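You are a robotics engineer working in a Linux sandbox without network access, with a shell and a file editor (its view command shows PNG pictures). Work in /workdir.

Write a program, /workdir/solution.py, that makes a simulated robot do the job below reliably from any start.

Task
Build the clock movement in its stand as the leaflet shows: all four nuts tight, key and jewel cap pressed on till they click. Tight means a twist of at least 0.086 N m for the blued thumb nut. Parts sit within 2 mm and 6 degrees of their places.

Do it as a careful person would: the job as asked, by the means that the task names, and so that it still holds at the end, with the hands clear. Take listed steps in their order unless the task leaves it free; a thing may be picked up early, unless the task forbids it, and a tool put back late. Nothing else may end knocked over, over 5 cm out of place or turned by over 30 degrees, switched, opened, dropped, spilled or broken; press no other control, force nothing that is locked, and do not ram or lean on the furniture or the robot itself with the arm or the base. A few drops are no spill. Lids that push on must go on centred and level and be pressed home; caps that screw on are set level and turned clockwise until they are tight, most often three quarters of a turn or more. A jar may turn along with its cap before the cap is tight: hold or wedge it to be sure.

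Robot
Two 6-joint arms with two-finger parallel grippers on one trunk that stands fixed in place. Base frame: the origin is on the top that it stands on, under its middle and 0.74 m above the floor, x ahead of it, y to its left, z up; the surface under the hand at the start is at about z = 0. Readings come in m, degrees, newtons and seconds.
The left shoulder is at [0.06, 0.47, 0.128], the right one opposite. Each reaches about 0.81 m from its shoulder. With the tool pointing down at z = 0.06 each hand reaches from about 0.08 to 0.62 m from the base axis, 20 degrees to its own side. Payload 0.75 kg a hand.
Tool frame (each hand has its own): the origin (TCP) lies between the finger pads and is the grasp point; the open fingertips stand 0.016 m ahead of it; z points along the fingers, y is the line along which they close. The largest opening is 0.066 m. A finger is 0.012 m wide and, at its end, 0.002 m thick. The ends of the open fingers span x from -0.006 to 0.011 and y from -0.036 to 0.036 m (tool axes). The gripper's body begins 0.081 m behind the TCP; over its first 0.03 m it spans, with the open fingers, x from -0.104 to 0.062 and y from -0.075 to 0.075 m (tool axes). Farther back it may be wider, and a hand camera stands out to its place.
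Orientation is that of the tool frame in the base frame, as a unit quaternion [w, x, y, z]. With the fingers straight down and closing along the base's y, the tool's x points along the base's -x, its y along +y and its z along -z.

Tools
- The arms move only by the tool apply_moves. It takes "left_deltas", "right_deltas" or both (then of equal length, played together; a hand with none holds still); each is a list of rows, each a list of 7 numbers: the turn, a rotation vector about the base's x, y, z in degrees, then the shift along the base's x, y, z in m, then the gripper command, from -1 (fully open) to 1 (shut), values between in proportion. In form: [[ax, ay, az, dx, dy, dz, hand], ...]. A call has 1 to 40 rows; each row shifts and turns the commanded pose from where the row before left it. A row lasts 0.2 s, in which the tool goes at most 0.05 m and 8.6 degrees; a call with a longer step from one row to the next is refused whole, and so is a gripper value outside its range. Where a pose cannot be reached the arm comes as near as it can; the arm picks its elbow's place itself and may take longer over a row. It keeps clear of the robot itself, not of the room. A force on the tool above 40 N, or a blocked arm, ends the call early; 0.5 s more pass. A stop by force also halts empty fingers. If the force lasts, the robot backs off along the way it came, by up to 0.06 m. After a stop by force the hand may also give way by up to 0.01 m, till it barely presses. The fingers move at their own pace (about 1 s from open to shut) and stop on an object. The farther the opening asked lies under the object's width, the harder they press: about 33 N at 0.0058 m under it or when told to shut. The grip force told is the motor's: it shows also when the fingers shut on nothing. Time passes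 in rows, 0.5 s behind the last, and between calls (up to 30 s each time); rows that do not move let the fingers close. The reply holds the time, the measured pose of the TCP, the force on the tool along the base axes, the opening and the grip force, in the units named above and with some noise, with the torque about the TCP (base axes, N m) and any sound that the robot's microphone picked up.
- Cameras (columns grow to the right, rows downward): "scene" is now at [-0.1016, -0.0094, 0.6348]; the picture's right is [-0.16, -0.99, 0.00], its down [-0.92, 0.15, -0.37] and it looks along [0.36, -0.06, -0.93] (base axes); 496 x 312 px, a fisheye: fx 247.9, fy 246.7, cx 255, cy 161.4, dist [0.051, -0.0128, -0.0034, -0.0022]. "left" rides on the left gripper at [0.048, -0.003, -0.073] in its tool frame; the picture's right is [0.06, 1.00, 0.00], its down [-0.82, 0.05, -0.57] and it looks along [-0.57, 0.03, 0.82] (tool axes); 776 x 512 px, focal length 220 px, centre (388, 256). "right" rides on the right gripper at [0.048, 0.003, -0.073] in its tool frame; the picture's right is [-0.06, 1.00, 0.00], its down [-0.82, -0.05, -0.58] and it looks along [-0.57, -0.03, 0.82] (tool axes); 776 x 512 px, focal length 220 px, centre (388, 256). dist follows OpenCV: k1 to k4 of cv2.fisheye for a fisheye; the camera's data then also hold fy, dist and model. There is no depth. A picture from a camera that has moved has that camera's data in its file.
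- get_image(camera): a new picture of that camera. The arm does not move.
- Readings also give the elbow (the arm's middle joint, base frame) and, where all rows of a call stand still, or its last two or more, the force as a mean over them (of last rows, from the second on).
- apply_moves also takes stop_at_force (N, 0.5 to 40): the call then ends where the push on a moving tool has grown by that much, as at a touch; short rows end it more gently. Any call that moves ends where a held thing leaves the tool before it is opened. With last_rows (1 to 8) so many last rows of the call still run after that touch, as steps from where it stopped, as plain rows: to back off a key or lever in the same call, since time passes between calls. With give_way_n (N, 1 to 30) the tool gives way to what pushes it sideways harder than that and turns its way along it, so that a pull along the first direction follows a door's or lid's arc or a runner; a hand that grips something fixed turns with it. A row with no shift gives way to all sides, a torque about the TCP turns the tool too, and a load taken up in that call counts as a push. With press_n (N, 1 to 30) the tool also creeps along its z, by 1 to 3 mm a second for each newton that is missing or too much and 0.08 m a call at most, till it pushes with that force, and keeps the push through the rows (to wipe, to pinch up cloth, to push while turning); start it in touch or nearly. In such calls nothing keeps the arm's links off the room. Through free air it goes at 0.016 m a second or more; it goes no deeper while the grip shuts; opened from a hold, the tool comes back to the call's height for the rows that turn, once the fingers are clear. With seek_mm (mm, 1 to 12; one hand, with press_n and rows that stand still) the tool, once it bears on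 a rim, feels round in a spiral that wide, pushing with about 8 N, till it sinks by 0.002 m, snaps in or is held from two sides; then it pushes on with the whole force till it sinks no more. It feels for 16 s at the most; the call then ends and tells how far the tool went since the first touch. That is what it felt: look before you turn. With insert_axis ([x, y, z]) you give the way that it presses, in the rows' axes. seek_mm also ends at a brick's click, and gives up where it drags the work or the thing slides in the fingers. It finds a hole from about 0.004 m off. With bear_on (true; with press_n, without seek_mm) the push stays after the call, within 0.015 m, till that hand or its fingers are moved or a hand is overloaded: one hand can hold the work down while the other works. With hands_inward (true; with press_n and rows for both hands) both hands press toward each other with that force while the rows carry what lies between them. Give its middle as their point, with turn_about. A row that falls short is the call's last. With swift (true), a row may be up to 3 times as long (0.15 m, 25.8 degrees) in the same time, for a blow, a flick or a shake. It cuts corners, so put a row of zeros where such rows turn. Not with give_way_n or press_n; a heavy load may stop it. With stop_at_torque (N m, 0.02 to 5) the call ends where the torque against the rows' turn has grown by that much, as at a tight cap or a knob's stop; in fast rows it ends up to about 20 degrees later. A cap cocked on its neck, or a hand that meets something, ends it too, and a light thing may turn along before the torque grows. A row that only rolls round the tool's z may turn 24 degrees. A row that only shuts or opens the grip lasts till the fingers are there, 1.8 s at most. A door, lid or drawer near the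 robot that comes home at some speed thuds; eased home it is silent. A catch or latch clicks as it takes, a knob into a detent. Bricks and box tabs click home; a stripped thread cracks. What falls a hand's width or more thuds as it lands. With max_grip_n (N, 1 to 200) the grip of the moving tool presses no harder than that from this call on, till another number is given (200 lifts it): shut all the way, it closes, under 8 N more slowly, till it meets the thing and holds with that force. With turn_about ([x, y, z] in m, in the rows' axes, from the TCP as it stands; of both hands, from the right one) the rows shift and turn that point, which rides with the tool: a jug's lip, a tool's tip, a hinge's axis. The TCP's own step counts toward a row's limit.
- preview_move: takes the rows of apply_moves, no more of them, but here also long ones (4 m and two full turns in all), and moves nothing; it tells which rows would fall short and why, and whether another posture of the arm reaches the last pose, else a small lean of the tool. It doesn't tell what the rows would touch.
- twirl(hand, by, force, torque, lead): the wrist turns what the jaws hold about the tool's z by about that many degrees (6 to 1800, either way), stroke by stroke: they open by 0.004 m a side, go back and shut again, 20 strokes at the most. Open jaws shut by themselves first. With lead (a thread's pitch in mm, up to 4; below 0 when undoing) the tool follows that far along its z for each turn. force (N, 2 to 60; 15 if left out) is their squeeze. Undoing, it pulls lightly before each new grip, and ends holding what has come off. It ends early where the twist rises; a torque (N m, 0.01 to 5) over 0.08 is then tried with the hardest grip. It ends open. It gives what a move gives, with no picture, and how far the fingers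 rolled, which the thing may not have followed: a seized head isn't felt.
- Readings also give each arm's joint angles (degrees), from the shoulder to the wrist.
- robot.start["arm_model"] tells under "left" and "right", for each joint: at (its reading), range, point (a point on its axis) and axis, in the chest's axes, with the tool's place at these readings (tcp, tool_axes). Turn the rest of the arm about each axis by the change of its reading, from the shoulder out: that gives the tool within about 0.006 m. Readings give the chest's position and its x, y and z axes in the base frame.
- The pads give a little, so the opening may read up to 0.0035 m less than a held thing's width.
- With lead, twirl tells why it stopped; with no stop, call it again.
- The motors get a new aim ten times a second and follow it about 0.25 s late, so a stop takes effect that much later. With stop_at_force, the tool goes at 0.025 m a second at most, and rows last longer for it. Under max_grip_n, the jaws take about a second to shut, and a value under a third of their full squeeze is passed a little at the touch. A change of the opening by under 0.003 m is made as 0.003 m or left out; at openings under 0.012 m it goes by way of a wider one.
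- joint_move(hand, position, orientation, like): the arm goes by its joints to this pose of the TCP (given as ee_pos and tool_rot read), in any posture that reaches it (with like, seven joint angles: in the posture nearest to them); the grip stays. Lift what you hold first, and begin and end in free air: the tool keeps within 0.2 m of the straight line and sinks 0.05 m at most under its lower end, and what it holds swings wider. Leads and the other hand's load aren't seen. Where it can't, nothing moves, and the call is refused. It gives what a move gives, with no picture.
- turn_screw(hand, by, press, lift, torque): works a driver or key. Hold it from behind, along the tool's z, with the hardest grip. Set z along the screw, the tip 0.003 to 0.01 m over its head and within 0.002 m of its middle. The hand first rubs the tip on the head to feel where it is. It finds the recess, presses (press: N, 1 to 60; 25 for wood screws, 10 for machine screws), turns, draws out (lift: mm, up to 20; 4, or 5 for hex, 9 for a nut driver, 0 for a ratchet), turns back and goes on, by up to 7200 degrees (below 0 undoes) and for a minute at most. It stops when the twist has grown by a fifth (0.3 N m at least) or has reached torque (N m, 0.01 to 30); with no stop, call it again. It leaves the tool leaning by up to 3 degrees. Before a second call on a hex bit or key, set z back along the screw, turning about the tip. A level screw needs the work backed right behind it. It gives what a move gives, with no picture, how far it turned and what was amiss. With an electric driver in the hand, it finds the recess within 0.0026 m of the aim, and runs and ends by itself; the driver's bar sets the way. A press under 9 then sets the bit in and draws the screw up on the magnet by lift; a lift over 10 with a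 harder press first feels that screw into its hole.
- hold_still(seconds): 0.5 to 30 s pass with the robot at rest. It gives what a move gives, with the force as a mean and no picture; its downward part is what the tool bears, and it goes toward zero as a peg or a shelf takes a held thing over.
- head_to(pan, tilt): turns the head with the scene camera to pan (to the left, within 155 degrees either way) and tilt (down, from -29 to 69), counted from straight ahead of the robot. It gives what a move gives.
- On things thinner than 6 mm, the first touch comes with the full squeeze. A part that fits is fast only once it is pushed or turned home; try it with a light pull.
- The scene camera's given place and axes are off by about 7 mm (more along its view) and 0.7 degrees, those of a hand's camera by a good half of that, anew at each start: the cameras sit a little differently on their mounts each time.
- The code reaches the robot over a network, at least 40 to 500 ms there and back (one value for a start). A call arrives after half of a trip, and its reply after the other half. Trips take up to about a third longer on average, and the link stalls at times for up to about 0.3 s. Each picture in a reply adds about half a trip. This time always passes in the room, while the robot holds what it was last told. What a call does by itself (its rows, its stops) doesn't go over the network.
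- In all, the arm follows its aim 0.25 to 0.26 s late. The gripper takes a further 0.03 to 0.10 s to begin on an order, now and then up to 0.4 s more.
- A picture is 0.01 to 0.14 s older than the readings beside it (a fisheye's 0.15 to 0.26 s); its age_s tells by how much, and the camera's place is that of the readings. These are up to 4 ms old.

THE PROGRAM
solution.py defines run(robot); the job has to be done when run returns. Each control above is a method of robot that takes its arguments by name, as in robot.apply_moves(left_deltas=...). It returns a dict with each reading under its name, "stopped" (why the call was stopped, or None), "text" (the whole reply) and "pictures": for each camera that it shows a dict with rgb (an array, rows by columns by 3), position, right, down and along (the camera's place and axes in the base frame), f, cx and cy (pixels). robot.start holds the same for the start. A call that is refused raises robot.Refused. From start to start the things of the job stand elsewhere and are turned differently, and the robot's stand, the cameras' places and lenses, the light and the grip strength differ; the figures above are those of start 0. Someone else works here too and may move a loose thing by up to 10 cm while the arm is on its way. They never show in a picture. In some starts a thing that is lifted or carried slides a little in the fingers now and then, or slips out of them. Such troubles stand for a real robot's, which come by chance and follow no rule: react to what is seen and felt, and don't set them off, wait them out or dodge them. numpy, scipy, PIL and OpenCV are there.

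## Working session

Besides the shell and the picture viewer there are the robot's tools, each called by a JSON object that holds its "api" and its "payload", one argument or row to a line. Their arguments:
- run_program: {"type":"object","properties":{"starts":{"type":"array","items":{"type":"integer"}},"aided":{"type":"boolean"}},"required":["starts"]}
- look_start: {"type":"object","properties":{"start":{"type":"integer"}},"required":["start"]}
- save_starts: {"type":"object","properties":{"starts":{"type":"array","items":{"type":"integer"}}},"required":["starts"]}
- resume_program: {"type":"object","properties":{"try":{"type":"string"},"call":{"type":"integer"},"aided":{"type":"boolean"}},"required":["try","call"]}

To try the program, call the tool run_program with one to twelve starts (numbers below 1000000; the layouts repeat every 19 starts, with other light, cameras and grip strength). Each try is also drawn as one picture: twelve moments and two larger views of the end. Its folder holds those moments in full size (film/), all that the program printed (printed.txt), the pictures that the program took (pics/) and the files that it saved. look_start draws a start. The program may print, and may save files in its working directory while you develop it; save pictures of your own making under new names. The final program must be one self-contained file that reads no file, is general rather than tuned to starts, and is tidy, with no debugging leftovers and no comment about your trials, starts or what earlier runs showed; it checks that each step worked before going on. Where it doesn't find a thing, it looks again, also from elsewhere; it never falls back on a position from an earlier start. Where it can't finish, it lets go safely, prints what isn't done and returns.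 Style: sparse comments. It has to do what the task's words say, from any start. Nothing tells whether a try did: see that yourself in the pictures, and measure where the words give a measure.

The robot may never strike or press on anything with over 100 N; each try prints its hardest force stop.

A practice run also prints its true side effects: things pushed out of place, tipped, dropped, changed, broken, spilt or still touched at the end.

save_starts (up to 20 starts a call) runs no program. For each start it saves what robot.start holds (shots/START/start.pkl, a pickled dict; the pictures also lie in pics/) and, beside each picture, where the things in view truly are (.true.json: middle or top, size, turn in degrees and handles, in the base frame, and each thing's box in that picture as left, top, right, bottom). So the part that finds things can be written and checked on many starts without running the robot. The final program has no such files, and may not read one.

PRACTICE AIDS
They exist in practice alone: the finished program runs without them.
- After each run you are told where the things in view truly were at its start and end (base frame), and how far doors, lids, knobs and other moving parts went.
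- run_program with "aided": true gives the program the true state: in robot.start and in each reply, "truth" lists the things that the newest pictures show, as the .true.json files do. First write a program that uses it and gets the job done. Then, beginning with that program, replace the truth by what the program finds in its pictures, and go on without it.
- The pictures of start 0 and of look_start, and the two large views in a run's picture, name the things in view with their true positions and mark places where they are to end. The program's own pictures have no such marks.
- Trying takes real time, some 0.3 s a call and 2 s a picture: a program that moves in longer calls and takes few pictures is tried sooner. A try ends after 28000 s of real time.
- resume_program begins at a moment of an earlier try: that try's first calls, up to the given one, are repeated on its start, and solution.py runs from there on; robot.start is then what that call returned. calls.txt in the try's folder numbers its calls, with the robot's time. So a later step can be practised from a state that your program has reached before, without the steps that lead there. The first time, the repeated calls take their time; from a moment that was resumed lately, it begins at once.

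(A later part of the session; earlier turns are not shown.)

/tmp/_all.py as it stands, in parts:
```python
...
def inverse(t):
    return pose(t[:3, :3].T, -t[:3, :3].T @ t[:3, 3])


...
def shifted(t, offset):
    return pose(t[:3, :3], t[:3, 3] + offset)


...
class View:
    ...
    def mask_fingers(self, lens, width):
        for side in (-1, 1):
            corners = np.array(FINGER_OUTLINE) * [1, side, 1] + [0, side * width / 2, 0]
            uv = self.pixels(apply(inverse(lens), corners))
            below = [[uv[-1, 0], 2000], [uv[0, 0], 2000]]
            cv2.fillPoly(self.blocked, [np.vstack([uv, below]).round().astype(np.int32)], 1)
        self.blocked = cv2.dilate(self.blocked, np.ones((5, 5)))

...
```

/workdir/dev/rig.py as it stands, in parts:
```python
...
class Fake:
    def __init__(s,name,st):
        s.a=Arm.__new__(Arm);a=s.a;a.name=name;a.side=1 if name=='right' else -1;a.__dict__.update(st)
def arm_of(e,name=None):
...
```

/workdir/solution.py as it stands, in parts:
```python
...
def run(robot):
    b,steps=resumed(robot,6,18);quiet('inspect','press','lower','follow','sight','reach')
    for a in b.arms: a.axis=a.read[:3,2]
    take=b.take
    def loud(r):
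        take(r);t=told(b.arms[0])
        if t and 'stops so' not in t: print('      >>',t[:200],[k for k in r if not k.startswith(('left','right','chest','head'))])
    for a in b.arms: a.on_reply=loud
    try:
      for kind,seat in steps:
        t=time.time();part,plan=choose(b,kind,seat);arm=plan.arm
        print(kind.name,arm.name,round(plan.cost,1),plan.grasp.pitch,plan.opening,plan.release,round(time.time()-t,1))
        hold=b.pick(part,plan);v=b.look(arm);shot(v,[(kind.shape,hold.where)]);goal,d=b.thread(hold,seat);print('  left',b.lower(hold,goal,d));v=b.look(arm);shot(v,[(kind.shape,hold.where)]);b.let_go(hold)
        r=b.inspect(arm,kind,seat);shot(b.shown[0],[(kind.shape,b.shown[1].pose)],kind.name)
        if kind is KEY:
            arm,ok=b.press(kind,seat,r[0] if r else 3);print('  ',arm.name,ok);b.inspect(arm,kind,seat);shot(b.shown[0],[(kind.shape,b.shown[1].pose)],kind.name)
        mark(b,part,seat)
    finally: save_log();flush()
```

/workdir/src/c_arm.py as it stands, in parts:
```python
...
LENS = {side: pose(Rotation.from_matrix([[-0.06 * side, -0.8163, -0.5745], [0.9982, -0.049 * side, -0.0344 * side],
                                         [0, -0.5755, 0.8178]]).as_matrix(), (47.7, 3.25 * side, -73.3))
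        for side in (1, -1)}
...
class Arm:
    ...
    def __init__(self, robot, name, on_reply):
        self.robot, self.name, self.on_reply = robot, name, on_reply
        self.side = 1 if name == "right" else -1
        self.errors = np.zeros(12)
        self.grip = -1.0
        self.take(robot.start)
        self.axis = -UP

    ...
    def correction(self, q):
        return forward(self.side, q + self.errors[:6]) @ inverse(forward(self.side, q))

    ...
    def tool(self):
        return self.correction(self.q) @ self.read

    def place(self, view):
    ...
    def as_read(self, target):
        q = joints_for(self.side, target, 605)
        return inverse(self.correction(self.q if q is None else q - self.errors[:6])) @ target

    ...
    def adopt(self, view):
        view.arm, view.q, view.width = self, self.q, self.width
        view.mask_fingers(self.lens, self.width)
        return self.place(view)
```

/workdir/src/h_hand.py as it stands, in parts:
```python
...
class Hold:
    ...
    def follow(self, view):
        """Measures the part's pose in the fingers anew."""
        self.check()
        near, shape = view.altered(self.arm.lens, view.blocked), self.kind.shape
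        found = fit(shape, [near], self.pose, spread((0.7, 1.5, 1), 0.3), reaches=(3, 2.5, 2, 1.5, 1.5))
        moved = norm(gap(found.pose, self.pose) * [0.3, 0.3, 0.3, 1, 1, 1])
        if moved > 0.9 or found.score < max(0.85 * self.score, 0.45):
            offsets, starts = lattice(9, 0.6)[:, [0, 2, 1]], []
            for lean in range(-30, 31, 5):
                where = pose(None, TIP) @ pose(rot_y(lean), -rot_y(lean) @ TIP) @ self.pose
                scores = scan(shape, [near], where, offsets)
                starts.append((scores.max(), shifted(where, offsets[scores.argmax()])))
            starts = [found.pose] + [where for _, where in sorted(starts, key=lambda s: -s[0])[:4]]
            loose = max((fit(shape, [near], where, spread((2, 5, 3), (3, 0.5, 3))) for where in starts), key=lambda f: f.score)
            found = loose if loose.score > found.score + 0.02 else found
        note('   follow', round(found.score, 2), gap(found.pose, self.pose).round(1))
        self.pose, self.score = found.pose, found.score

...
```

```bash
cd /workdir; python - <<'EOF'
def sub(f,a,b):
    s=open(f).read();assert a in s,(f,a);open(f,'w').write(s.replace(a,b,1))
sub('src/c_arm.py','(47.7, 3.25 * side, -73.3)','(47.8, 2.87 * side, -73.1)')
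sub('src/c_arm.py','''        self.grip = -1.0
''','''        self.grip, self.bias, self.looks = -1.0, np.zeros(3), 0
''')
sub('src/c_arm.py','return self.correction(self.q) @ self.read\n','return self.correction(self.q) @ shifted(self.read, self.bias)\n')
sub('src/c_arm.py','return inverse(self.correction(self.q if q is None else q - self.errors[:6])) @ target','return shifted(inverse(self.correction(self.q if q is None else q - self.errors[:6])) @ target, -self.bias)')
sub('src/c_arm.py','''        view.mask_fingers(self.lens, self.width)
''','''        view.mask_fingers(self.lens, self.width)
        self.looks += 1
        told = (view.read @ inverse(LENS[self.side]))[:3, 3] - self.read[:3, 3]
        self.bias = self.bias + (told - self.bias) / min(self.looks, 4)
''')
sub('dev/rig.py','a.__dict__.update(st)','a.bias=np.zeros(3);a.looks=0;a.__dict__.update(st)')
sub('src/h_hand.py','found.score + 0.02','found.score + 0.04')
EOF
sed -i 's/resumed(robot,6,18)/resumed(robot,6,19)/' solution.py; sed -i "s/^    try:/    for a in b.arms: a.errors[9:]-=LENS[a.side][:3,:3].T@[.1,-.38*a.side,.2]*0\n    try:/" solution.py
```

```text
(no output)
```

{"api": "resume_program", "payload": {
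  "try": "022_start6",
  "call": 1572
}}

```text
start 6: the program ran to its end; ended at 2105 s after 81 calls; force stops 0; side effects: none; picture: runs/023_start6/film.png
truly, at the start (base frame, m): spring barrel middle [0.13, 0.078, 0.01], turned 97.0 degrees; large clock wheel middle [0.189, 0.347, 0.019], turned -147.0 degrees; medium clock wheel middle [0.385, 0.195, 0.027], turned 103.0 degrees; small clock wheel middle [0.192, 0.188, 0.019], turned -75.0 degrees; escape wheel middle [0.437, 0.308, 0.019], turned -173.0 degrees; pallet anchor middle [0.451, 0.102, 0.019], turned 8.0 degrees; brass pillar middle [0.191, -0.201, 0.027], turned 103.0 degrees; brass pillar middle [0.516, -0.23, 0.019], turned -1.0 degrees; brass pillar middle [0.317, -0.135, 0.019], turned -55.0 degrees; brass pillar middle [0.404, -0.3, 0.019], turned 13.0 degrees; straight bridge middle [0.447, 0.036, 0.02], turned -95.0 degrees; cross bridge middle [0.438, -0.061, 0.021], turned -95.0 degrees; ratchet wheel middle [0.358, 0.011, 0.004], turned -97.0 degrees; balance wheel middle [0.477, 0.18, 0.005], turned 83.0 degrees; blued thumb nut middle [0.477, -0.168, 0.006], turned -55.0 degrees; blued thumb nut middle [0.23, -0.293, 0.014], turned -10.0 degrees
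truly, at the end (base frame, m): spring barrel middle [0.29, 0.05, 0.034], turned 127.0 degrees; large clock wheel middle [0.29, 0.022, 0.043], turned 132.0 degrees; medium clock wheel middle [0.29, -0.003, 0.043], turned 93.0 degrees; small clock wheel middle [0.29, -0.024, 0.043], turned -80.0 degrees; escape wheel middle [0.29, -0.044, 0.043], turned 170.0 degrees; pallet anchor middle [0.29, -0.058, 0.043], turned -94.0 degrees; brass pillar middle [0.257, -0.013, 0.043], turned 101.0 degrees; brass pillar middle [0.323, 0.049, 0.043], turned 13.0 degrees; brass pillar middle [0.323, -0.014, 0.043], turned -53.0 degrees; straight bridge middle [0.29, 0.049, 0.064], turned -90.0 degrees; cross bridge middle [0.29, -0.02, 0.064], turned -90.0 degrees; ratchet wheel middle [0.29, 0.05, 0.071], turned 80.0 degrees; balance wheel middle [0.29, -0.063, 0.071], turned 53.0 degrees; blued thumb nut middle [0.257, 0.05, 0.072], turned -50.0 degrees; blued thumb nut middle [0.257, -0.014, 0.072], turned -162.0 degrees; blued thumb nut middle [0.323, 0.05, 0.072], turned 50.0 degrees
winding key right 5.1 -55 23.5 23.5 0.1
   sight 0.58 [-0.7  0.  -0.6 -0.3  0.5 -1.7]
   sight 0.54 [-0.5 -0.   0.1  0.1 -0.3  0.3]
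   reach [-0.1  0.1 -0.1 -0.2 -0.5 -0.5] 5.2
   follow 0.54 [2.6 0.2 0.7 1.3 1.4 0.1]
   follow 0.58 [-0.1 -0.1 -0.2 -0.   0.1 -0.1]
   follow 0.59 [-0.2 -0.3 -0.4  0.   0.1  0. ]
   lower [-0.5  1.   6.4] 1.0 [0.5 6.6 4.3]
   lower [-0.6  1.1  1.9] 2.6 [-0.3  0.6  5.8]
   lower [-0.7  1.   1.7] 4.0 [-0.3  7.6  7.3]
   lower [-0.7  1.   1.7] 4.8 [-0.6  6.3  8.1]
   lower [-0.6  1.2  1.6] 5.8 [0.3 2.5 9.1]
   lower [-1.1  1.4  1.6] 6.8 [-1.3  4.2 10.1]
   lower [-1.   1.4  1.8] 9.2 [-1.2  5.5 12.4]
  left 1.775118140380215
   inspect 0.55 0.55 [ 0.6 -0.2  1.8 -0.2  0.4  1.8] [0.55 0.55 0.55 0.36 0.35 0.33]
      >> heard: snap ['stopped', 'text', 'time_s', 'heard', 'pictures']
   press [-0.1 -0.1 -0.1 -0.1 -0.  -0.7] 5.6 [ 2.  -2.3  9.8] True None
   left True
   inspect 0.55 0.52 [ 0.2 -0.3  1.2 -0.   0.2  0.1] [0.55 0.55 0.54 0.35 0.35 0.28]
```

```bash
cd /workdir; ls; wc -l src/*.py dev/*.py; ls runs | tail -8
```

```text
dev
pics
runs
shots
show.py
solution.py
src
start0
v
   101 src/a_geom.py
   277 src/b_vision.py
   190 src/c_arm.py
   159 src/d_shapes.py
   129 src/e_calib.py
   146 src/f_plan.py
   148 src/g_job.py
   303 src/h_hand.py
    17 dev/a1.py
    19 dev/a2.py
    12 dev/a3.py
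    33 dev/a4.py
    18 dev/a5.py
    16 dev/a6.py
    38 dev/c1.py
    34 dev/c2.py
    36 dev/c3.py
    93 dev/c4.py
    40 dev/ex.py
    62 dev/exp010.py
    28 dev/kin.py
    52 dev/load.py
    14 dev/old.py
    59 dev/phys.py
    27 dev/plot.py
    48 dev/rig.py
    23 dev/t1.py
  2122 total
016_start6
017_start6
018_start6
019_start6
020_start6
021_start6
022_start6
023_start6
```

```bash
cd /workdir; cat src/a_geom.py src/b_vision.py
```

```text
import copy
import functools
import itertools

import cv2
import numpy as np
from scipy.spatial.transform import Rotation

UP = np.array([0.0, 0.0, 1.0])
DOWN = np.diag([-1.0, 1.0, -1.0])


def unit(v):
    v = np.asarray(v, float)
    return v / np.maximum(np.linalg.norm(v, axis=-1, keepdims=True), 1e-12)


def norm(v):
    return float(np.linalg.norm(v))


def wrap(angle, period=360.0):
    return (angle + period / 2) % period - period / 2


def turn(degrees):
    return cv2.Rodrigues(np.radians(np.asarray(degrees, float)))[0]


def turn_of(matrix):
    return Rotation.from_matrix(matrix[:3, :3]).as_rotvec(degrees=True)


def rot_x(a):
    c, s = np.cos(np.radians(a)), np.sin(np.radians(a))
    return np.array([[1, 0, 0], [0, c, -s], [0, s, c]])


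def rot_y(a):
    c, s = np.cos(np.radians(a)), np.sin(np.radians(a))
    return np.array([[c, 0, s], [0, 1, 0], [-s, 0, c]])


def rot_z(a):
    c, s = np.cos(np.radians(a)), np.sin(np.radians(a))
    return np.array([[c, -s, 0], [s, c, 0], [0, 0, 1]])


def pose(rotation=None, position=(0, 0, 0)):
    t = np.eye(4)
    if rotation is not None:
        t[:3, :3] = rotation
    t[:3, 3] = position
    return t


def inverse(t):
    return pose(t[:3, :3].T, -t[:3, :3].T @ t[:3, 3])


def apply(t, points):
    return np.asarray(points, float) @ t[:3, :3].T + t[:3, 3]


def nudged(t, step):
    """Turns a pose about its own origin by step[:3] (degrees) and shifts it by step[3:]."""
    return pose(turn(step[:3]) @ t[:3, :3], t[:3, 3] + step[3:])


def shifted(t, offset):
    return pose(t[:3, :3], t[:3, 3] + offset)


def gap(a, b):
    """The step that nudges pose b onto pose a."""
    return np.r_[turn_of(a[:3, :3] @ b[:3, :3].T), a[:3, 3] - b[:3, 3]]


def heading(v):
    return float(np.degrees(np.arctan2(v[1], v[0])))


def angle_between(a, b):
    return float(np.degrees(np.arccos(np.clip(unit(a) @ unit(b), -1, 1))))


def swing(a, b):
    """The smallest rotation that takes direction a to direction b."""
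    return turn(unit(np.cross(a, b)) * angle_between(a, b))


def both_halves(axes):
    """Applies a rotation to both halves of a step."""
    return np.kron(np.eye(2), axes[:3, :3])


def lever(arm):
    """Carries a step over to a point that lies arm away."""
    carry = np.eye(6)
    carry[3:, :3] = np.radians(np.cross(np.eye(3), arm)).T
    return carry
class Shape:
    """Edge samples and occluding solids of a rigid thing, in mm."""

    def __init__(self, spacing=1.2):
        self.spacing = spacing
        self.rows = np.zeros((0, 16))
        self.solids = np.zeros((0, 7))

    def _add(self, points, tangent, outward, side=0, radius=0, sign=0, weight=1, face=(0, 0, 0)):
        n = len(points)
        columns = [points, np.broadcast_to(tangent, (n, 3)), np.broadcast_to(outward, (n, 3))]
        columns += [np.broadcast_to(v, (n,))[:, None] for v in (side, radius, sign, weight)]
        self.rows = np.vstack([self.rows, np.hstack(columns + [np.broadcast_to(face, (n, 3))])])
        return self

    def ring(self, radius, z, at=(0, 0), arc=(0, 360), upright=False, **kind):
        n = max(3, int(np.radians(arc[1] - arc[0]) * max(radius, 2.5) / self.spacing + 0.37))
        a = np.radians(arc[0] + (arc[1] - arc[0]) * (np.arange(n) + 0.5) / n)
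        out = np.c_[np.cos(a), np.sin(a), 0 * a]
        points, tangent = out * radius + [at[0], at[1], z], np.cross(UP, out)
        order = [0, 2, 1] if upright else [0, 1, 2]
        return self._add(points[:, order], tangent[:, order], out[:, order], **kind)

    def line(self, a, b, outward, **kind):
        a, b = np.array(a, float), np.array(b, float)
        n = max(1, int(norm(b - a) / self.spacing + 0.37))
        points = a + (b - a) * ((np.arange(n) + 0.5) / n)[:, None]
        return self._add(points, unit(b - a), np.array(outward, float), **kind)

    def wall(self, radius, z0, z1, at=(0, 0), **kind):
        for side in (-1, 1):
            self.line((*at, z0), (*at, z1), UP, side=side, radius=radius, **kind)
        return self

    def solid(self, radius, z0, z1, at=(0, 0), bore=-1, upright=False):
        self.solids = np.vstack([self.solids, [*at, radius, bore, z0, z1, upright]])
        return self

    def joined(self, other, offset, weight=0.0):
        both = Shape(self.spacing)
        rows, solids = other.rows.copy(), other.solids.copy()
        rows[:, :3] += offset
        rows[:, 12] *= weight
        for s in solids:
            x, y, z = np.array(offset)[[0, 2, 1]] if s[6] else offset
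            s[[0, 1, 4, 5]] += x, y, z, z
        both.rows = np.vstack([self.rows, rows]) if weight else self.rows
        both.solids = np.vstack([self.solids, solids])
        return both

    def cloud(self):
        """Points all over the solids' surfaces, about a millimetre apart."""
        parts = []
        for x, y, radius, _, z0, z1, upright in self.solids:
            n = int(2 * np.pi * radius) + 1
            rim = np.c_[np.cos(np.arange(n) * 2 * np.pi / n), np.sin(np.arange(n) * 2 * np.pi / n), np.zeros(n)] * radius
            layers = [lattice(radius, 1.0) + UP * z for z in (z0, z1)] + [rim + UP * z for z in np.linspace(z0, z1, int(z1 - z0) + 2)]
            parts.append((np.vstack(layers) + [x, y, 0])[:, [0, 2, 1] if upright else [0, 1, 2]])
        return np.vstack(parts)

    def hides(self, points, eye, margin=-0.08):
        hidden = np.zeros(len(points), bool)
        for upright, order in ((0, [0, 1, 2]), (1, [0, 2, 1])):
            s = self.solids[self.solids[:, 6] == upright]
            if not len(s):
                continue
            p = points[:, order]
            d = eye[order] - p
            dz = np.where(np.abs(d[:, 2:]) < 1e-6, 1e-6, d[:, 2:])
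            t0, t1 = (s[:, 4] - margin - p[:, 2:]) / dz, (s[:, 5] + margin - p[:, 2:]) / dz
            lo, hi = np.clip(np.minimum(t0, t1), 0, 1), np.clip(np.maximum(t0, t1), 0, 1)
            x, y = p[:, :1] - s[:, 0], p[:, 1:2] - s[:, 1]
            dx, dy = d[:, :1], d[:, 1:2]
            t = np.clip(-(x * dx + y * dy) / (dx * dx + dy * dy + 1e-9), lo, hi)
            near, first, last = (np.hypot(x + k * dx, y + k * dy) for k in (t, lo, hi))
            hidden |= ((hi > lo) & (near < s[:, 2] + margin) & (np.maximum(first, last) > s[:, 3] - margin)).any(1)
        return hidden

    def seen_from(self, eye):
        """Sample points and their outward directions, with silhouettes placed for this eye."""
        points, outward = self.rows[:, :3].copy(), self.rows[:, 6:9].copy()
        wall = self.rows[:, 9] != 0
        d = eye[:2] - points[wall, :2]
        radius = self.rows[wall, 10]
        spread = np.arccos(np.minimum(radius / np.maximum(np.hypot(*d.T), 1e-6), 1))
        a = np.arctan2(d[:, 1], d[:, 0]) + self.rows[wall, 9] * spread
        outward[wall] = np.c_[np.cos(a), np.sin(a), 0 * a]
        points[wall] += outward[wall] * radius[:, None]
        return points, outward


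def sample(image, uv):
    flat = uv.reshape(uv.shape[0], -1, 2).astype(np.float32)
    values = cv2.remap(image, flat, None, cv2.INTER_LINEAR, borderMode=cv2.BORDER_REPLICATE)
    return values.reshape(uv.shape[:-1] + image.shape[2:])


class View:
    """A hand camera's picture with its colour gradients."""

    def __init__(self, picture):
        self.rgb = picture["rgb"][:400].copy()
        self.f = picture["f"]
        self.centre = np.array([picture["cx"], picture["cy"]]) - 0.5
        self.size = np.array(self.rgb.shape[1::-1])
        axes = np.c_[picture["right"], picture["down"], picture["along"]]
        self.read = pose(Rotation.from_matrix(axes).as_matrix(), np.array(picture["position"]) * 1000)
        self.pose = self.read
        self.blocked = np.zeros(self.rgb.shape[:2], np.uint8)
        mix = np.float32([[0.35, 0.45, 0.2], [0.8, -0.8, 0], [0.35, 0.35, -0.7]])
        colour = cv2.GaussianBlur(cv2.transform(self.rgb.astype(np.float32), mix), (0, 0), 0.6)
        self.dx = cv2.Scharr(colour, -1, 1, 0).astype(np.int16)
        self.dy = cv2.Scharr(colour, -1, 0, 1).astype(np.int16)
        self.level = cv2.blur(colour[..., 0], (7, 7)).astype(np.uint8)

    def mask_fingers(self, lens, width):
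        for side in (-1, 1):
            corners = np.array(FINGER_OUTLINE) * [1, side, 1] + [0, side * width / 2, 0]
            uv = self.pixels(apply(inverse(lens), corners))
            below = [[uv[-1, 0], 2000], [uv[0, 0], 2000]]
            cv2.fillPoly(self.blocked, [np.vstack([uv, below]).round().astype(np.int32)], 1)
        self.blocked = cv2.dilate(self.blocked, np.ones((5, 5)))

    def altered(self, where, blocked):
        other = copy.copy(self)
        other.pose, other.blocked = where, blocked
        other.__dict__.pop("edge_maps", None)
        return other

    def without(self, points):
        """The same view with whatever these points cover left out."""
        cover = np.zeros_like(self.blocked)
        cv2.fillConvexPoly(cover, cv2.convexHull(self.project(points).clip(-2000, 2000).astype(np.int32)), 1)
        return self.altered(self.pose, self.blocked | cv2.dilate(cover, np.ones((7, 7))))

    def edge_maps(self):
        """Edge clarity for eight directions of the normal, widened by a pixel or two."""
        dx, dy = self.dx.astype(np.float32) / 32, self.dy.astype(np.float32) / 32
        ones = np.ones((1, 3), np.float32)
        xx, xy, yy = (cv2.GaussianBlur(cv2.transform(p, ones), (3, 3), 0.6) for p in (dx * dx, dx * dy, dy * dy))
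        half, maps = (1.5 + np.float32(0.035) * self.level) ** 2, []
        for a in np.arange(8) * np.pi / 8:
            c, s = float(np.cos(a)), float(np.sin(a))
            across = np.maximum(c * c * xx + 2 * c * s * xy + s * s * yy, 0)
            net = np.maximum(np.sqrt(across) - 1.5 * np.sqrt(np.maximum(xx + yy - across, 0)), 0) ** 2
            clarity = (255 * net / (net + half)).astype(np.uint8) * (1 - self.blocked)
            maps.append(cv2.GaussianBlur(clarity, (0, 0), 0.8))
        return np.array(maps)

    def pixels(self, in_camera):
        return in_camera[..., :2] / np.maximum(in_camera[..., 2:], 1.0) * self.f + self.centre

    def project(self, points):
        return self.pixels(apply(inverse(self.pose), points))

    def rays(self, uv):
        flat = (np.asarray(uv, float) - self.centre) / self.f
        return np.concatenate([flat, np.ones_like(flat[..., :1])], -1) @ self.pose[:3, :3].T

    def on_level(self, uv, z):
        ray = self.rays(uv)
        return self.pose[:3, 3] + ray * ((z - self.pose[2, 3]) / np.minimum(ray[..., 2:], -1e-3))

    def clear(self, uv):
        inside = np.all((uv > 2) & (uv < self.size - 3), -1)
        at = np.clip(uv + 0.5, 0, self.size - 1).astype(int)
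        return inside & (self.blocked[at[..., 1], at[..., 0]] == 0)

    def outline(self, shape, where, eye=None):
        """The visible edge samples: index, point in the camera's frame, pixel and outward pixel normal."""
        to_camera = inverse(self.pose if eye is None else eye) @ where
        origin = inverse(to_camera)[:3, 3]
        points, outward = shape.seen_from(origin)
        seen = apply(to_camera, points)
        uv = self.pixels(seen)
        along = self.pixels(apply(to_camera, points + 0.1 * shape.rows[:, 3:6])) - uv
        away = self.pixels(apply(to_camera, points + 0.1 * outward)) - uv
        normal = unit(along[:, ::-1] * [1, -1])
        normal *= np.where((normal * away).sum(1) < 0, -1, 1)[:, None]
        length = np.linalg.norm(along, axis=1) * 10 * seen[:, 2] / self.f
        facing = (shape.rows[:, 13:] * (origin - points)).sum(1) >= 0
        keep = np.flatnonzero(self.clear(uv) & facing & (seen[:, 2] > 15) & (length > 0.15))
        keep = keep[~shape.hides(points[keep], origin)]
        weight = shape.rows[keep, 12] * np.minimum(length[keep], 1)
        return keep, seen[keep], uv[keep], normal[keep], weight

    def strength(self, uv, normal, sign):
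        """How clearly an edge with this normal runs through each pixel, from 0 to 1, and its raw slope."""
        tangent = normal[..., ::-1] * [1, -1]
        gx = sum(sample(self.dx, uv + k * tangent) for k in (-1, 0, 1)) / 96
        gy = sum(sample(self.dy, uv + k * tangent) for k in (-1, 0, 1)) / 96
        across = gx * normal[..., :1] + gy * normal[..., 1:]
        slope = np.linalg.norm(across, axis=-1)
        askew = np.linalg.norm(gx * tangent[..., :1] + gy * tangent[..., 1:], axis=-1)
        net = np.maximum(slope - askew, 0) * np.where(sign * across[..., 0] > 0, 0.15, 1)
        half = 1.5 + 0.035 * sample(self.level, uv)
        return net ** 2 / (net ** 2 + half ** 2), slope

    def nearest_edges(self, uv, normal, sign, reach):
        steps = np.arange(-np.ceil(reach) - 1, np.ceil(reach) + 1.1, 0.5)
        line = uv[:, None] + steps[:, None] * normal[:, None]
        clarity, slope = self.strength(line, normal[:, None], sign[:, None])
        left, mid, right = slope[:, :-4], slope[:, 2:-2], slope[:, 4:]
        peak = (mid >= slope[:, 1:-3]) & (mid > slope[:, 3:-1]) & self.clear(line[:, 2:-2])
        offset = steps[2:-2] + np.clip(0.5 * (left - right) / np.minimum(left - 2 * mid + right, -1e-3), -0.5, 0.5)
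        merit = peak * clarity[:, 2:-2] * mid ** 0.5 * np.exp(-(offset / reach) ** 2 * 1.5)
        at = np.arange(len(uv)), merit.argmax(1)
        return offset[at], (peak * clarity[:, 2:-2])[at]


class Fit:
    def __init__(self, where, info, score, seen):
        self.pose, self.info, self.score, self.seen = where, info, score, seen


def fit(shape, views, where, prior=None, centre=None, reaches=(5, 3.5, 2.5, 2, 1.5, 1.5)):
    """Moves a shape's pose onto the edges in the views; prior is an information matrix about centre."""
    centre = where if centre is None else centre
    prior = np.eye(6) * 1e-4 if prior is None else prior
    info, score, seen = prior, 0.0, 0.0
    for reach in reaches:
        slopes, offsets, weights, counts = [], [], [], []
        for view in views:
            keep, points, uv, normal, weight = view.outline(shape, where)
            if not len(keep):
                continue
            offset, clarity = view.nearest_edges(uv, normal, shape.rows[keep, 11], reach)
            depth = points[:, 2:]
            pull = np.c_[normal, -(normal * points[:, :2]).sum(1, keepdims=True) / depth] * view.f / depth
            pull = pull @ view.pose[:3, :3].T
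            arm = apply(view.pose, points) - where[:3, 3]
            slopes.append(np.c_[np.radians(np.cross(arm, pull)), pull])
            offsets.append(offset)
            weights.append(weight * clarity)
            counts.append(weight)
        if not slopes:
            return Fit(where, prior, 0.0, 0.0)
        slopes, offsets, weights, counts = map(np.concatenate, (slopes, offsets, weights, counts))
        drift, step, scale = gap(where, centre), np.zeros(6), 0.35 * reach
        for _ in range(4):
            w = weights / (1 + ((offsets - slopes @ step) / scale) ** 2) / (scale + 0.3) ** 2
            info = slopes.T @ (slopes * w[:, None]) + prior
            step = np.linalg.solve(info, slopes.T @ (w * offsets) - prior @ drift)
        where = nudged(where, step)
        seen = counts.sum() / shape.rows[:, 12].sum()
        score = (weights * np.exp(-((offsets - slopes @ step) / 1.0) ** 2)).sum() / counts.sum()
    return Fit(where, info, score, seen)


def scan(shape, views, where, offsets):
    """A quick edge score of the shape shifted by each of the offsets."""
    total, count = np.zeros(len(offsets)), 1e-6
    for view in views:
        _, _, uv, normal, weight = view.outline(shape, where)
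        if weight.sum() < 0.15 * shape.rows[:, 12].sum():
            continue
        moved = view.project(where[:3, 3] + offsets) - view.project(where[:3, 3])
        at = np.clip(uv + moved[:, None] + 0.5, 0, view.size - 1).astype(int)
        direction = np.round(np.arctan2(normal[:, 1], normal[:, 0]) * 8 / np.pi).astype(int) % 8
        total += view.edge_maps[direction, at[..., 1], at[..., 0]] @ weight / 255
        count += weight.sum()
    return total / count


def lattice(radius, step):
    k = np.arange(-(radius // step), radius // step + 1) * step
    points = np.array([(x, y, 0) for x in k for y in k], float)
    return points[np.hypot(points[:, 0], points[:, 1]) <= radius]


def spread(turns, shifts, axes=np.eye(3)):
    """The information matrix of independent errors (degrees, mm) along the given axes."""
    info = np.zeros((6, 6))
    info[:3, :3] = axes @ np.diag(1 / (np.ones(3) * turns) ** 2) @ axes.T
    info[3:, 3:] = axes @ np.diag(1 / (np.ones(3) * shifts) ** 2) @ axes.T
    return info
```

```bash
cd /workdir; cat src/c_arm.py src/d_shapes.py
```

```text
JOINT_LOW = np.array([-170, -100, 8, -170, 8, -170])
JOINT_HIGH = np.array([170, 66, 172, 170, 122, 170])
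LENS = {side: pose(Rotation.from_matrix([[-0.06 * side, -0.8163, -0.5745], [0.9982, -0.049 * side, -0.0344 * side],
                                         [0, -0.5755, 0.8178]]).as_matrix(), (47.8, 2.87 * side, -73.1))
        for side in (1, -1)}


def shoulder(side):
    return np.array([60.0, -470.0 * side, 128.0])


def chain(side, q):
    """The tool's pose for six joint angles, with each joint's axis and a point on it."""
    top = shoulder(side)
    base = rot_z(side * q[0])
    upper = base @ rot_y(q[1])
    elbow = top + upper @ [60, 0, 300]
    fore = upper @ rot_y(q[2] - 90)
    wrist = elbow + fore[:, 0] * 300
    rolled = fore @ rot_x(side * q[3])
    hand = rolled @ rot_y(q[4]) @ rot_x(side * q[5])
    axes = np.array([side * UP, base[:, 1], base[:, 1], side * fore[:, 0], rolled[:, 1], side * hand[:, 0]])
    tool = pose(np.c_[-hand[:, 2], hand[:, 1], hand[:, 0]], wrist + 200 * hand[:, 0])
    return tool, axes, np.array([top, top, elbow, wrist, wrist, wrist])


def forward(side, q):
    return chain(side, q)[0]


def joints_for(side, tool, longest=598.0):
    """Joint angles that reach a tool pose with the elbow up, or None."""
    x, y, z = tool[:3, 3] - 200 * tool[:3, 2] - shoulder(side)
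    out, upper = np.hypot(x, y), np.hypot(60, 300)
    span = np.hypot(out, z)
    if not 190 < span < longest:
        return None
    rise = np.arctan2(z, out) + np.arccos((upper ** 2 + span ** 2 - 300 ** 2) / (2 * upper * span))
    dip = np.degrees(np.arctan2(upper * np.sin(rise) - z, out - upper * np.cos(rise)))
    swivel, lean = heading((x, y)), np.degrees(np.arctan2(300, 60) - rise)
    hand = (rot_z(swivel) @ rot_y(dip)).T @ np.c_[tool[:3, 2], tool[:3, 1], -tool[:3, 0]]
    q = np.array([side * swivel, lean, dip + 90 - lean, side * heading((-hand[2, 0], hand[1, 0])),
                  np.degrees(np.arccos(np.clip(hand[0, 0], -1, 1))), side * heading((hand[0, 2], hand[0, 1]))])
    return q if np.all((q > JOINT_LOW) & (q < JOINT_HIGH)) else None


def hand_axes(yaw, pitch=0.0, roll=0.0):
    """Tool axes with the fingers leaning by pitch toward the heading yaw and the camera behind them."""
    return rot_z(yaw) @ rot_y(-pitch) @ rot_x(roll) @ DOWN


class Arm:
    """One arm, moved and read in calibrated coordinates (mm, degrees)."""

    def __init__(self, robot, name, on_reply):
        self.robot, self.name, self.on_reply = robot, name, on_reply
        self.side = 1 if name == "right" else -1
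        self.errors = np.zeros(12)
        self.grip, self.bias, self.looks = -1.0, np.zeros(3), 0
        self.take(robot.start)
        self.axis = -UP

    def take(self, reply):
        w, x, y, z = reply[self.name + "_tool_rot"]
        self.read = pose(Rotation.from_quat([x, y, z, w]).as_matrix(), np.array(reply[self.name + "_ee_pos"]) * 1000)
        self.q = np.delete(reply[self.name + "_joint angles"], 2).astype(float)
        self.width = reply[self.name + "_width"] * 1000
        self.force = np.array(reply[self.name + "_force"])
        self.torque = np.array(reply[self.name + "_torque"])
        self.stopped, self.text = reply.get("stopped"), reply.get("text", "")

    def correction(self, q):
        return forward(self.side, q + self.errors[:6]) @ inverse(forward(self.side, q))

    @property
    def mount_error(self):
        return pose(turn(self.errors[6:9]), self.errors[9:])

    @property
    def lens(self):
        return LENS[self.side] @ self.mount_error

    @property
    def tool(self):
        return self.correction(self.q) @ shifted(self.read, self.bias)

    def place(self, view):
        view.pose = self.correction(view.q) @ view.read @ self.mount_error
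        return view

    def as_read(self, target):
        q = joints_for(self.side, target, 605)
        return shifted(inverse(self.correction(self.q if q is None else q - self.errors[:6])) @ target, -self.bias)

    def call(self, control, **arguments):
        self.on_reply(getattr(self.robot, control)(**arguments))

    def rows(self, steps, **options):
        for first in range(0, len(steps), 40):
            rows = [[*map(float, s[:3]), *(float(v) / 1000 for v in s[3:]), self.grip] for s in steps[first:first + 40]]
            self.call("apply_moves", **{self.name + "_deltas": rows}, **options)
            for step in steps[first:first + 40]:
                self.axis = turn(step[:3]) @ self.axis
            if self.stopped or angle_between(self.axis, self.read[:3, 2]) > 6:
                self.axis = self.read[:3, 2]
            if self.stopped:
                return False
        return True

    def steps_through(self, targets, speed=30.0, turning=8.0):
        steps, last = [], self.read
        for target in map(self.as_read, targets):
            step = gap(target, last)
            n = int(max(norm(step[:3]) / turning, norm(step[3:]) / speed)) + 1
            steps += [step / n] * n
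            last = target
        return steps

    def line(self, *targets, speed=30.0, rest=0, **options):
        return self.rows(self.steps_through(targets, speed) + [np.zeros(6)] * rest, **options)

    def go(self, *targets, speed=30.0, within=7.0):
        """Follows the targets and makes up for the slack that the joints have on the way."""
        free = self.line(*targets, speed=speed)
        for _ in range(2):
            if free and norm(gap(targets[-1], self.tool)[3:]) > within:
                free = self.line(targets[-1], speed=min(speed, 10))
        return free and norm(gap(targets[-1], self.tool)[3:]) < 25

    def lift(self, height, speed=8.0):
        return self.go(self.raised(self.tool, self.tool[2, 3] + height), speed=speed, within=max(height / 3, 4))

    def arc(self, begin, end):
        """Poses along a joint-space path that sinks no lower than its lower end."""
        first, last = (joints_for(self.side, tool, 605) for tool in (begin, end))
        if last is None:
            return [end]
        first = self.q + self.errors[:6] if first is None else first
        n, floor = int(np.abs(last - first).max() / 4) + 1, min(begin[2, 3], end[2, 3])
        path = [forward(self.side, first + (last - first) * (k + 1) / n) for k in range(n)]
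        return [self.raised(tool, floor) for tool in path]

    def raised(self, tool, level):
        """The pose lifted to at least this level, leaning outward as far as the reach demands."""
        if tool[2, 3] >= level:
            return tool
        hinge = unit(np.cross(tool[:3, 3] - shoulder(self.side), UP))
        for lean in range(0, 45, 3):
            lifted = nudged(tool, np.r_[hinge * lean, 0, 0, level - tool[2, 3]])
            if joints_for(self.side, lifted, 588) is not None:
                return lifted
        return shifted(tool, UP * (level - tool[2, 3]))

    def roll(self, angle, pace=22.0, **options):
        """Turns about the commanded tool axis, so that only the last joint moves."""
        n = int(abs(angle) / pace) + 1
        return self.rows([np.r_[self.axis * angle / n, 0, 0, 0]] * n, **options)

    def true_axis(self, angles):
        """Rolls through these joint angles and learns the commanded axis from the tool's wobble."""
        seen = []
        for angle in angles:
            self.roll(self.side * (angle - self.q[5]))
            seen.append(self.read[:3, :3])
        terms = np.vstack([np.c_[np.eye(2), axes[:2, :2]] for axes in seen])
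        wobble = np.linalg.lstsq(terms, np.concatenate([axes[:2, 2] for axes in seen]), rcond=None)[0][2:]
        self.axis = unit(self.axis + seen[-1][:, :2] @ wobble)

    def centre(self, point, aside=0.7, level=1.6):
        for _ in range(10):
            miss = point - self.tool[:3, 3]
            if norm(miss[:2]) < aside and abs(miss[2]) < level:
                break
            self.rows([np.r_[0, 0, 0, miss * [0.6, 0.6, 0.9]], np.zeros(6)])

    def set_opening(self, width, **options):
        self.grip = float(np.clip(1 - width / 33, -1, 1))
        self.rows([np.zeros(6)], **options)

    def look(self):
        view = View(self.robot.get_image(camera=self.name)["pictures"][self.name])
        return self.adopt(view)

    def adopt(self, view):
        view.arm, view.q, view.width = self, self.q, self.width
        view.mask_fingers(self.lens, self.width)
        self.looks += 1
        told = (view.read @ inverse(LENS[self.side]))[:3, 3] - self.read[:3, 3]
        self.bias = self.bias + (told - self.bias) / min(self.looks, 4)
        return self.place(view)
PLATE_TOP = 24.0
ARBOR = (-50.2, 0.0)
PINS = [(-22.0, 0.0), (2.66, 0.0), (24.3, 0.0), (43.45, 0.0), (62.5, 0.0)]
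STUDS = [(x, y) for x in (-50.2, 13.5) for y in (-33.1, 33.1)]
FINGER_OUTLINE = [(-25.2, 6.6, -50), (-1.6, 0, 15.2), (7.3, 0.1, 15.5), (8.2, 1.7, 15.5), (17.2, 21.2, -29),
                  (25.5, 19, -38), (25.5, 200, -38)]


def finger_shape(width):
    shape = Shape(1.3)
    for side in (-1, 1):
        for a, b, outward in (((6.4, 0.11, 15.43), (-0.7, 0.01, 15.22), (0, -side, 0)),
                              ((-2.3, 0.2, 13.2), (-22.9, 5.96, -43.5), (0, -side, 0)),
                              ((8.5, 2.27, 14.04), (15.03, 16.49, -18.23), (1, 0, 0))):
            shape.line(*[(x, side * (width / 2 + y), z) for x, y, z in (a, b)], outward, sign=-1)
    return shape


def plate_shape(pins=True):
    shape, long, wide, corner = Shape(2.0), 78, 42, 8.2
    for k in (-1, 1):
        shape.line((corner - long, k * wide, 0), (long - corner, k * wide, 0), (0, k, 0), sign=1)
        shape.line((k * long, corner - wide, 0), (k * long, wide - corner, 0), (k, 0, 0), sign=1)
        shape.line((-80, k * 49.85, -5), (80, k * 49.85, -5), (0, k, 0), weight=0.5)
        shape.line((k * 87.75, -44, -5), (k * 87.75, 44, -5), (k, 0, 0), weight=0.5)
    for (i, j), start in zip(((1, 1), (-1, 1), (-1, -1), (1, -1)), (0, 90, 180, 270)):
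        shape.ring(corner, 0, (i * (long - corner), j * (wide - corner)), (start, start + 90), sign=1)
    posts = [(ARBOR, 2.25, 62, 1.45), (PINS[4], 1.27, 57.7, 0.7)]
    posts += [(at, 1.27, 43.1, 0.7) for at in PINS[:4]] + [(at, 2.25, 53, 1.6) for at in STUDS]
    for at, radius, height, tip in posts * pins:
        shape.wall(radius, 1, 38, at).ring(radius, 0, at, sign=-1).ring(tip, height, at, weight=2)
        shape.solid(radius, 0, height - 1.5, at).solid(tip, 0, height, at)
    return shape


def tube(shape, radius, z0, z1, bore=0.0, foot=0.5):
    shape.wall(radius, z0 + 0.3, z1 - 0.3).solid(radius, z0, z1).ring(radius, z1)
    if foot:
        shape.ring(radius, z0, weight=foot)
    if bore:
        shape.ring(bore, z1, sign=-1, weight=2, face=UP)
    return shape


def barrel_shape():
    shape = tube(tube(Shape(1.5), 4.97, 16.1, 20, 2.6), 20.8, 3.4, 16.1)
    return shape.ring(23.4, 3.4, weight=0.4).solid(23.4, 0.8, 3.4)


def wheel_shape(level, outer, inner):
    shape = tube(Shape(1.0), 3.55, level + 1, 37, 1.41, foot=0).ring(outer, level, weight=0.4)
    shape.ring(inner, level, face=UP).ring(inner, level - 2, face=-UP).solid(outer, level - 2, level, bore=inner)
    shape.ring(5.66, level, weight=0.5).solid(5.4, level - 2, level)
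    return shape.wall(4.4, 1, level - 4, weight=0.7).solid(4.4, 0, level - 2).ring(4.4, 0, weight=0.3)


def anchor_shape():
    shape = Shape(0.8).wall(3.87, 0.3, 36.7, weight=0.5).ring(3.87, 0, weight=0.5).ring(3.87, 37)
    shape.solid(3.87, 0, 37).ring(1.48, 37, sign=-1, weight=2)
    for k in (-1, 1):
        knees = np.array([(-0.05, 3.8 * k), (-4.97, 11.78 * k), (-12.98, 14.08 * k)])
        for a, b in zip(knees, knees[1:]):
            bar(shape, a, b, 1.49, 29.9, 32, 0.8)
    return shape


def bar(shape, a, b, half, z0, z1, trim):
    a, b = np.array(a, float), np.array(b, float)
    along = np.r_[unit(b - a), 0]
    for out in (np.cross(UP, along), np.cross(along, UP)):
        for z, weight in ((z1, 1), (z0, 0.5)):
            shape.line(np.r_[a, z] + out * half + along * trim, np.r_[b, z] + out * half - along * trim, out, weight=weight)
    for t in np.linspace(0, 1, int(norm(b - a) / half * 1.2) + 2):
        shape.solid(half, z0, z1, a + (b - a) * t)


def pillar_shape():
    shape = Shape(1.0).wall(4.75, 5, 15).wall(4.75, 23, 33).wall(5.55, 18, 20).solid(4.75, 0, 35)
    shape.ring(5.45, 37.5).wall(5.45, 35, 37.5).solid(5.45, 35, 37.5, bore=3.6).ring(3.43, 38, sign=-1, weight=1.5, face=UP)
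    return shape.ring(5.45, 0.5).wall(5.45, 0.5, 3).solid(5.45, 0.5, 3).ring(3.43, 0, sign=-1, weight=1.5, face=-UP)


def bridge_shape(plain, jewelled, bars):
    shape = Shape(1.2)
    for at in plain + jewelled:
        shape.ring(6.8, 5, at).ring(6.8, 0, at, weight=0.5).solid(6.8, 0, 5, at)
        if at in plain:
            shape.ring(2.85, 5, at, weight=1.5)
        else:
            shape.ring(3.7, 5, at, weight=1.5).ring(1.94, 5, at, sign=-1)
    for a, b in bars:
        bar(shape, a, b, 4.85, 0, 4.6, 6)
    return shape


def nut_shape():
    shape = tube(Shape(1.0), 9, 3.9, 11, 2.77, foot=0.4).solid(6, 0, 3.9)
    return shape.ring(2.77, 0, sign=-1, weight=2, face=-UP)


def ratchet_shape():
    return tube(Shape(1.0), 6.44, 3.6, 8, 2.64).ring(14.5, 3.6).ring(14.5, 0.7).solid(14.5, 0.7, 3.6)


def balance_shape():
    shape = tube(Shape(1.0), 4.24, 6, 9, 1.52, foot=0).solid(4.24, 0, 9).solid(16.04, 3, 6.1, bore=13.2)
    return shape.ring(16.04, 6.1).ring(13.2, 6.1).ring(16.04, 3, weight=0.6)


def cap_shape():
    return tube(Shape(0.8), 5.5, 0, 7.66, foot=0.6).ring(2.73, 8, weight=1.5)


def key_shape():
    shape = Shape(1.0).wall(4.74, 0.3, 16).solid(4.74, 0, 16).ring(4.74, 0).ring(3.87, 20.1, weight=0.7).solid(3.87, 0, 20.1)
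    for at in ((-12.65, 22.2), (12.65, 22.2)):
        shape.solid(9.25, -1.8, 1.8, at, upright=True)
        for k in (-1, 1):
            shape.ring(9.25, 1.8 * k, at, upright=True)
    return shape


class Kind:
    """A kind of part: its shape, its grips as (fingertips' place, width, cost) and seats as (x, y, z, top of the pin)."""

    def __init__(self, name, shape, grips, seats, period=0, headings=None, entry=3.0, crown=0.0):
        self.name, self.shape, self.grips, self.seats, self.period = name, shape, grips, seats, period
        self.headings, self.entry, self.crown = headings or range(0, 360, 15), entry, crown
        self.cloud = shape.cloud()
        self.height = self.cloud[:, 2].max()
        self.middle = np.array([0, 0, self.height / 2])
        self.radius = np.hypot(*self.cloud[:, :2].T).max()
        self.spins = range(0, 360, period or 15)


def wheel_kind(name, pin, level, outer, inner, tips):
    return Kind(name, wheel_shape(level, outer, inner), [((0, 0, tips), 7, 0)], [(*PINS[pin], 0, 43.1)])


PLATE, PLATE_RIM = plate_shape(), plate_shape(False)
ENDS, JEWELS = [(0, -33.1), (0, 33.1)], [(x - 13.5, 0) for x, _ in PINS]
SPOKES = [((0, 0), end) for end in ENDS]
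BAR_GRIPS = [((0, y, 1.5), 9.7, 0) for y in (-17, 17)]
BARREL = Kind("spring barrel", barrel_shape(), [((0, 0, 7), 41.6, 0)], [(*ARBOR, 0, 62)])
LARGE = wheel_kind("large wheel", 0, 19.55, 20.05, 17.16, 28)
MEDIUM = wheel_kind("medium wheel", 1, 23.6, 17, 14.16, 29.5)
SMALL = wheel_kind("small wheel", 2, 27.65, 14.5, 11.63, 32)
ESCAPE = wheel_kind("escape wheel", 3, 31.65, 10.35, 8.07, 34.3)
ANCHOR = Kind("pallet anchor", anchor_shape(), [((0, 0, 34.3), 7.7, 0), ((0, 0, 20), 7.7, 2)], [(*PINS[4], 0, 57.7)], 360)
PILLAR = Kind("pillar", pillar_shape(), [((0, 0, 28), 10, 0)], [(*at, 0, 53) for at in STUDS])
CROSS = Kind("cross bridge", bridge_shape(ENDS, JEWELS, SPOKES + [JEWELS[:2], JEWELS[2:4], JEWELS[3:]]), BAR_GRIPS,
             [(13.5, 0, 38, 57.7)], 360, (90, 270), 7.5)
STRAIGHT = Kind("straight bridge", bridge_shape(ENDS + [(0, 0)], [], SPOKES), BAR_GRIPS, [(*ARBOR, 38, 62)], 180, (90, 270), 12)
NUT = Kind("thumb nut", nut_shape(), [((0, 0, 6), 18.5, 0)], [(*at, 43, 53) for at in STUDS], entry=2.5)
BALANCE = Kind("balance wheel", balance_shape(), [((0, 0, 3.5), 32, 0)], [(*PINS[4], 43, 57.7)])
RATCHET = Kind("ratchet wheel", ratchet_shape(), [((0, 0, 5.4), 12.9, 0)], [(*ARBOR, 43, 62)])
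CAP = Kind("jewel cap", cap_shape(), [((0, 0, 3.5), 11.5, 0)], [(*PINS[4], 53.3, 57.7)], entry=1.5, crown=8)
KEY = Kind("winding key", key_shape(), [((0, 0, 11), 9.5, 0), ((0, 0, 4.5), 9.5, 0.5)], [(*ARBOR, 51, 62)], 180, (0, 90, 180, 270), crown=20.1)
ORDER = [BARREL, LARGE, MEDIUM, SMALL, ESCAPE, ANCHOR, PILLAR, CROSS, STRAIGHT, NUT, BALANCE, RATCHET, CAP, KEY]
```

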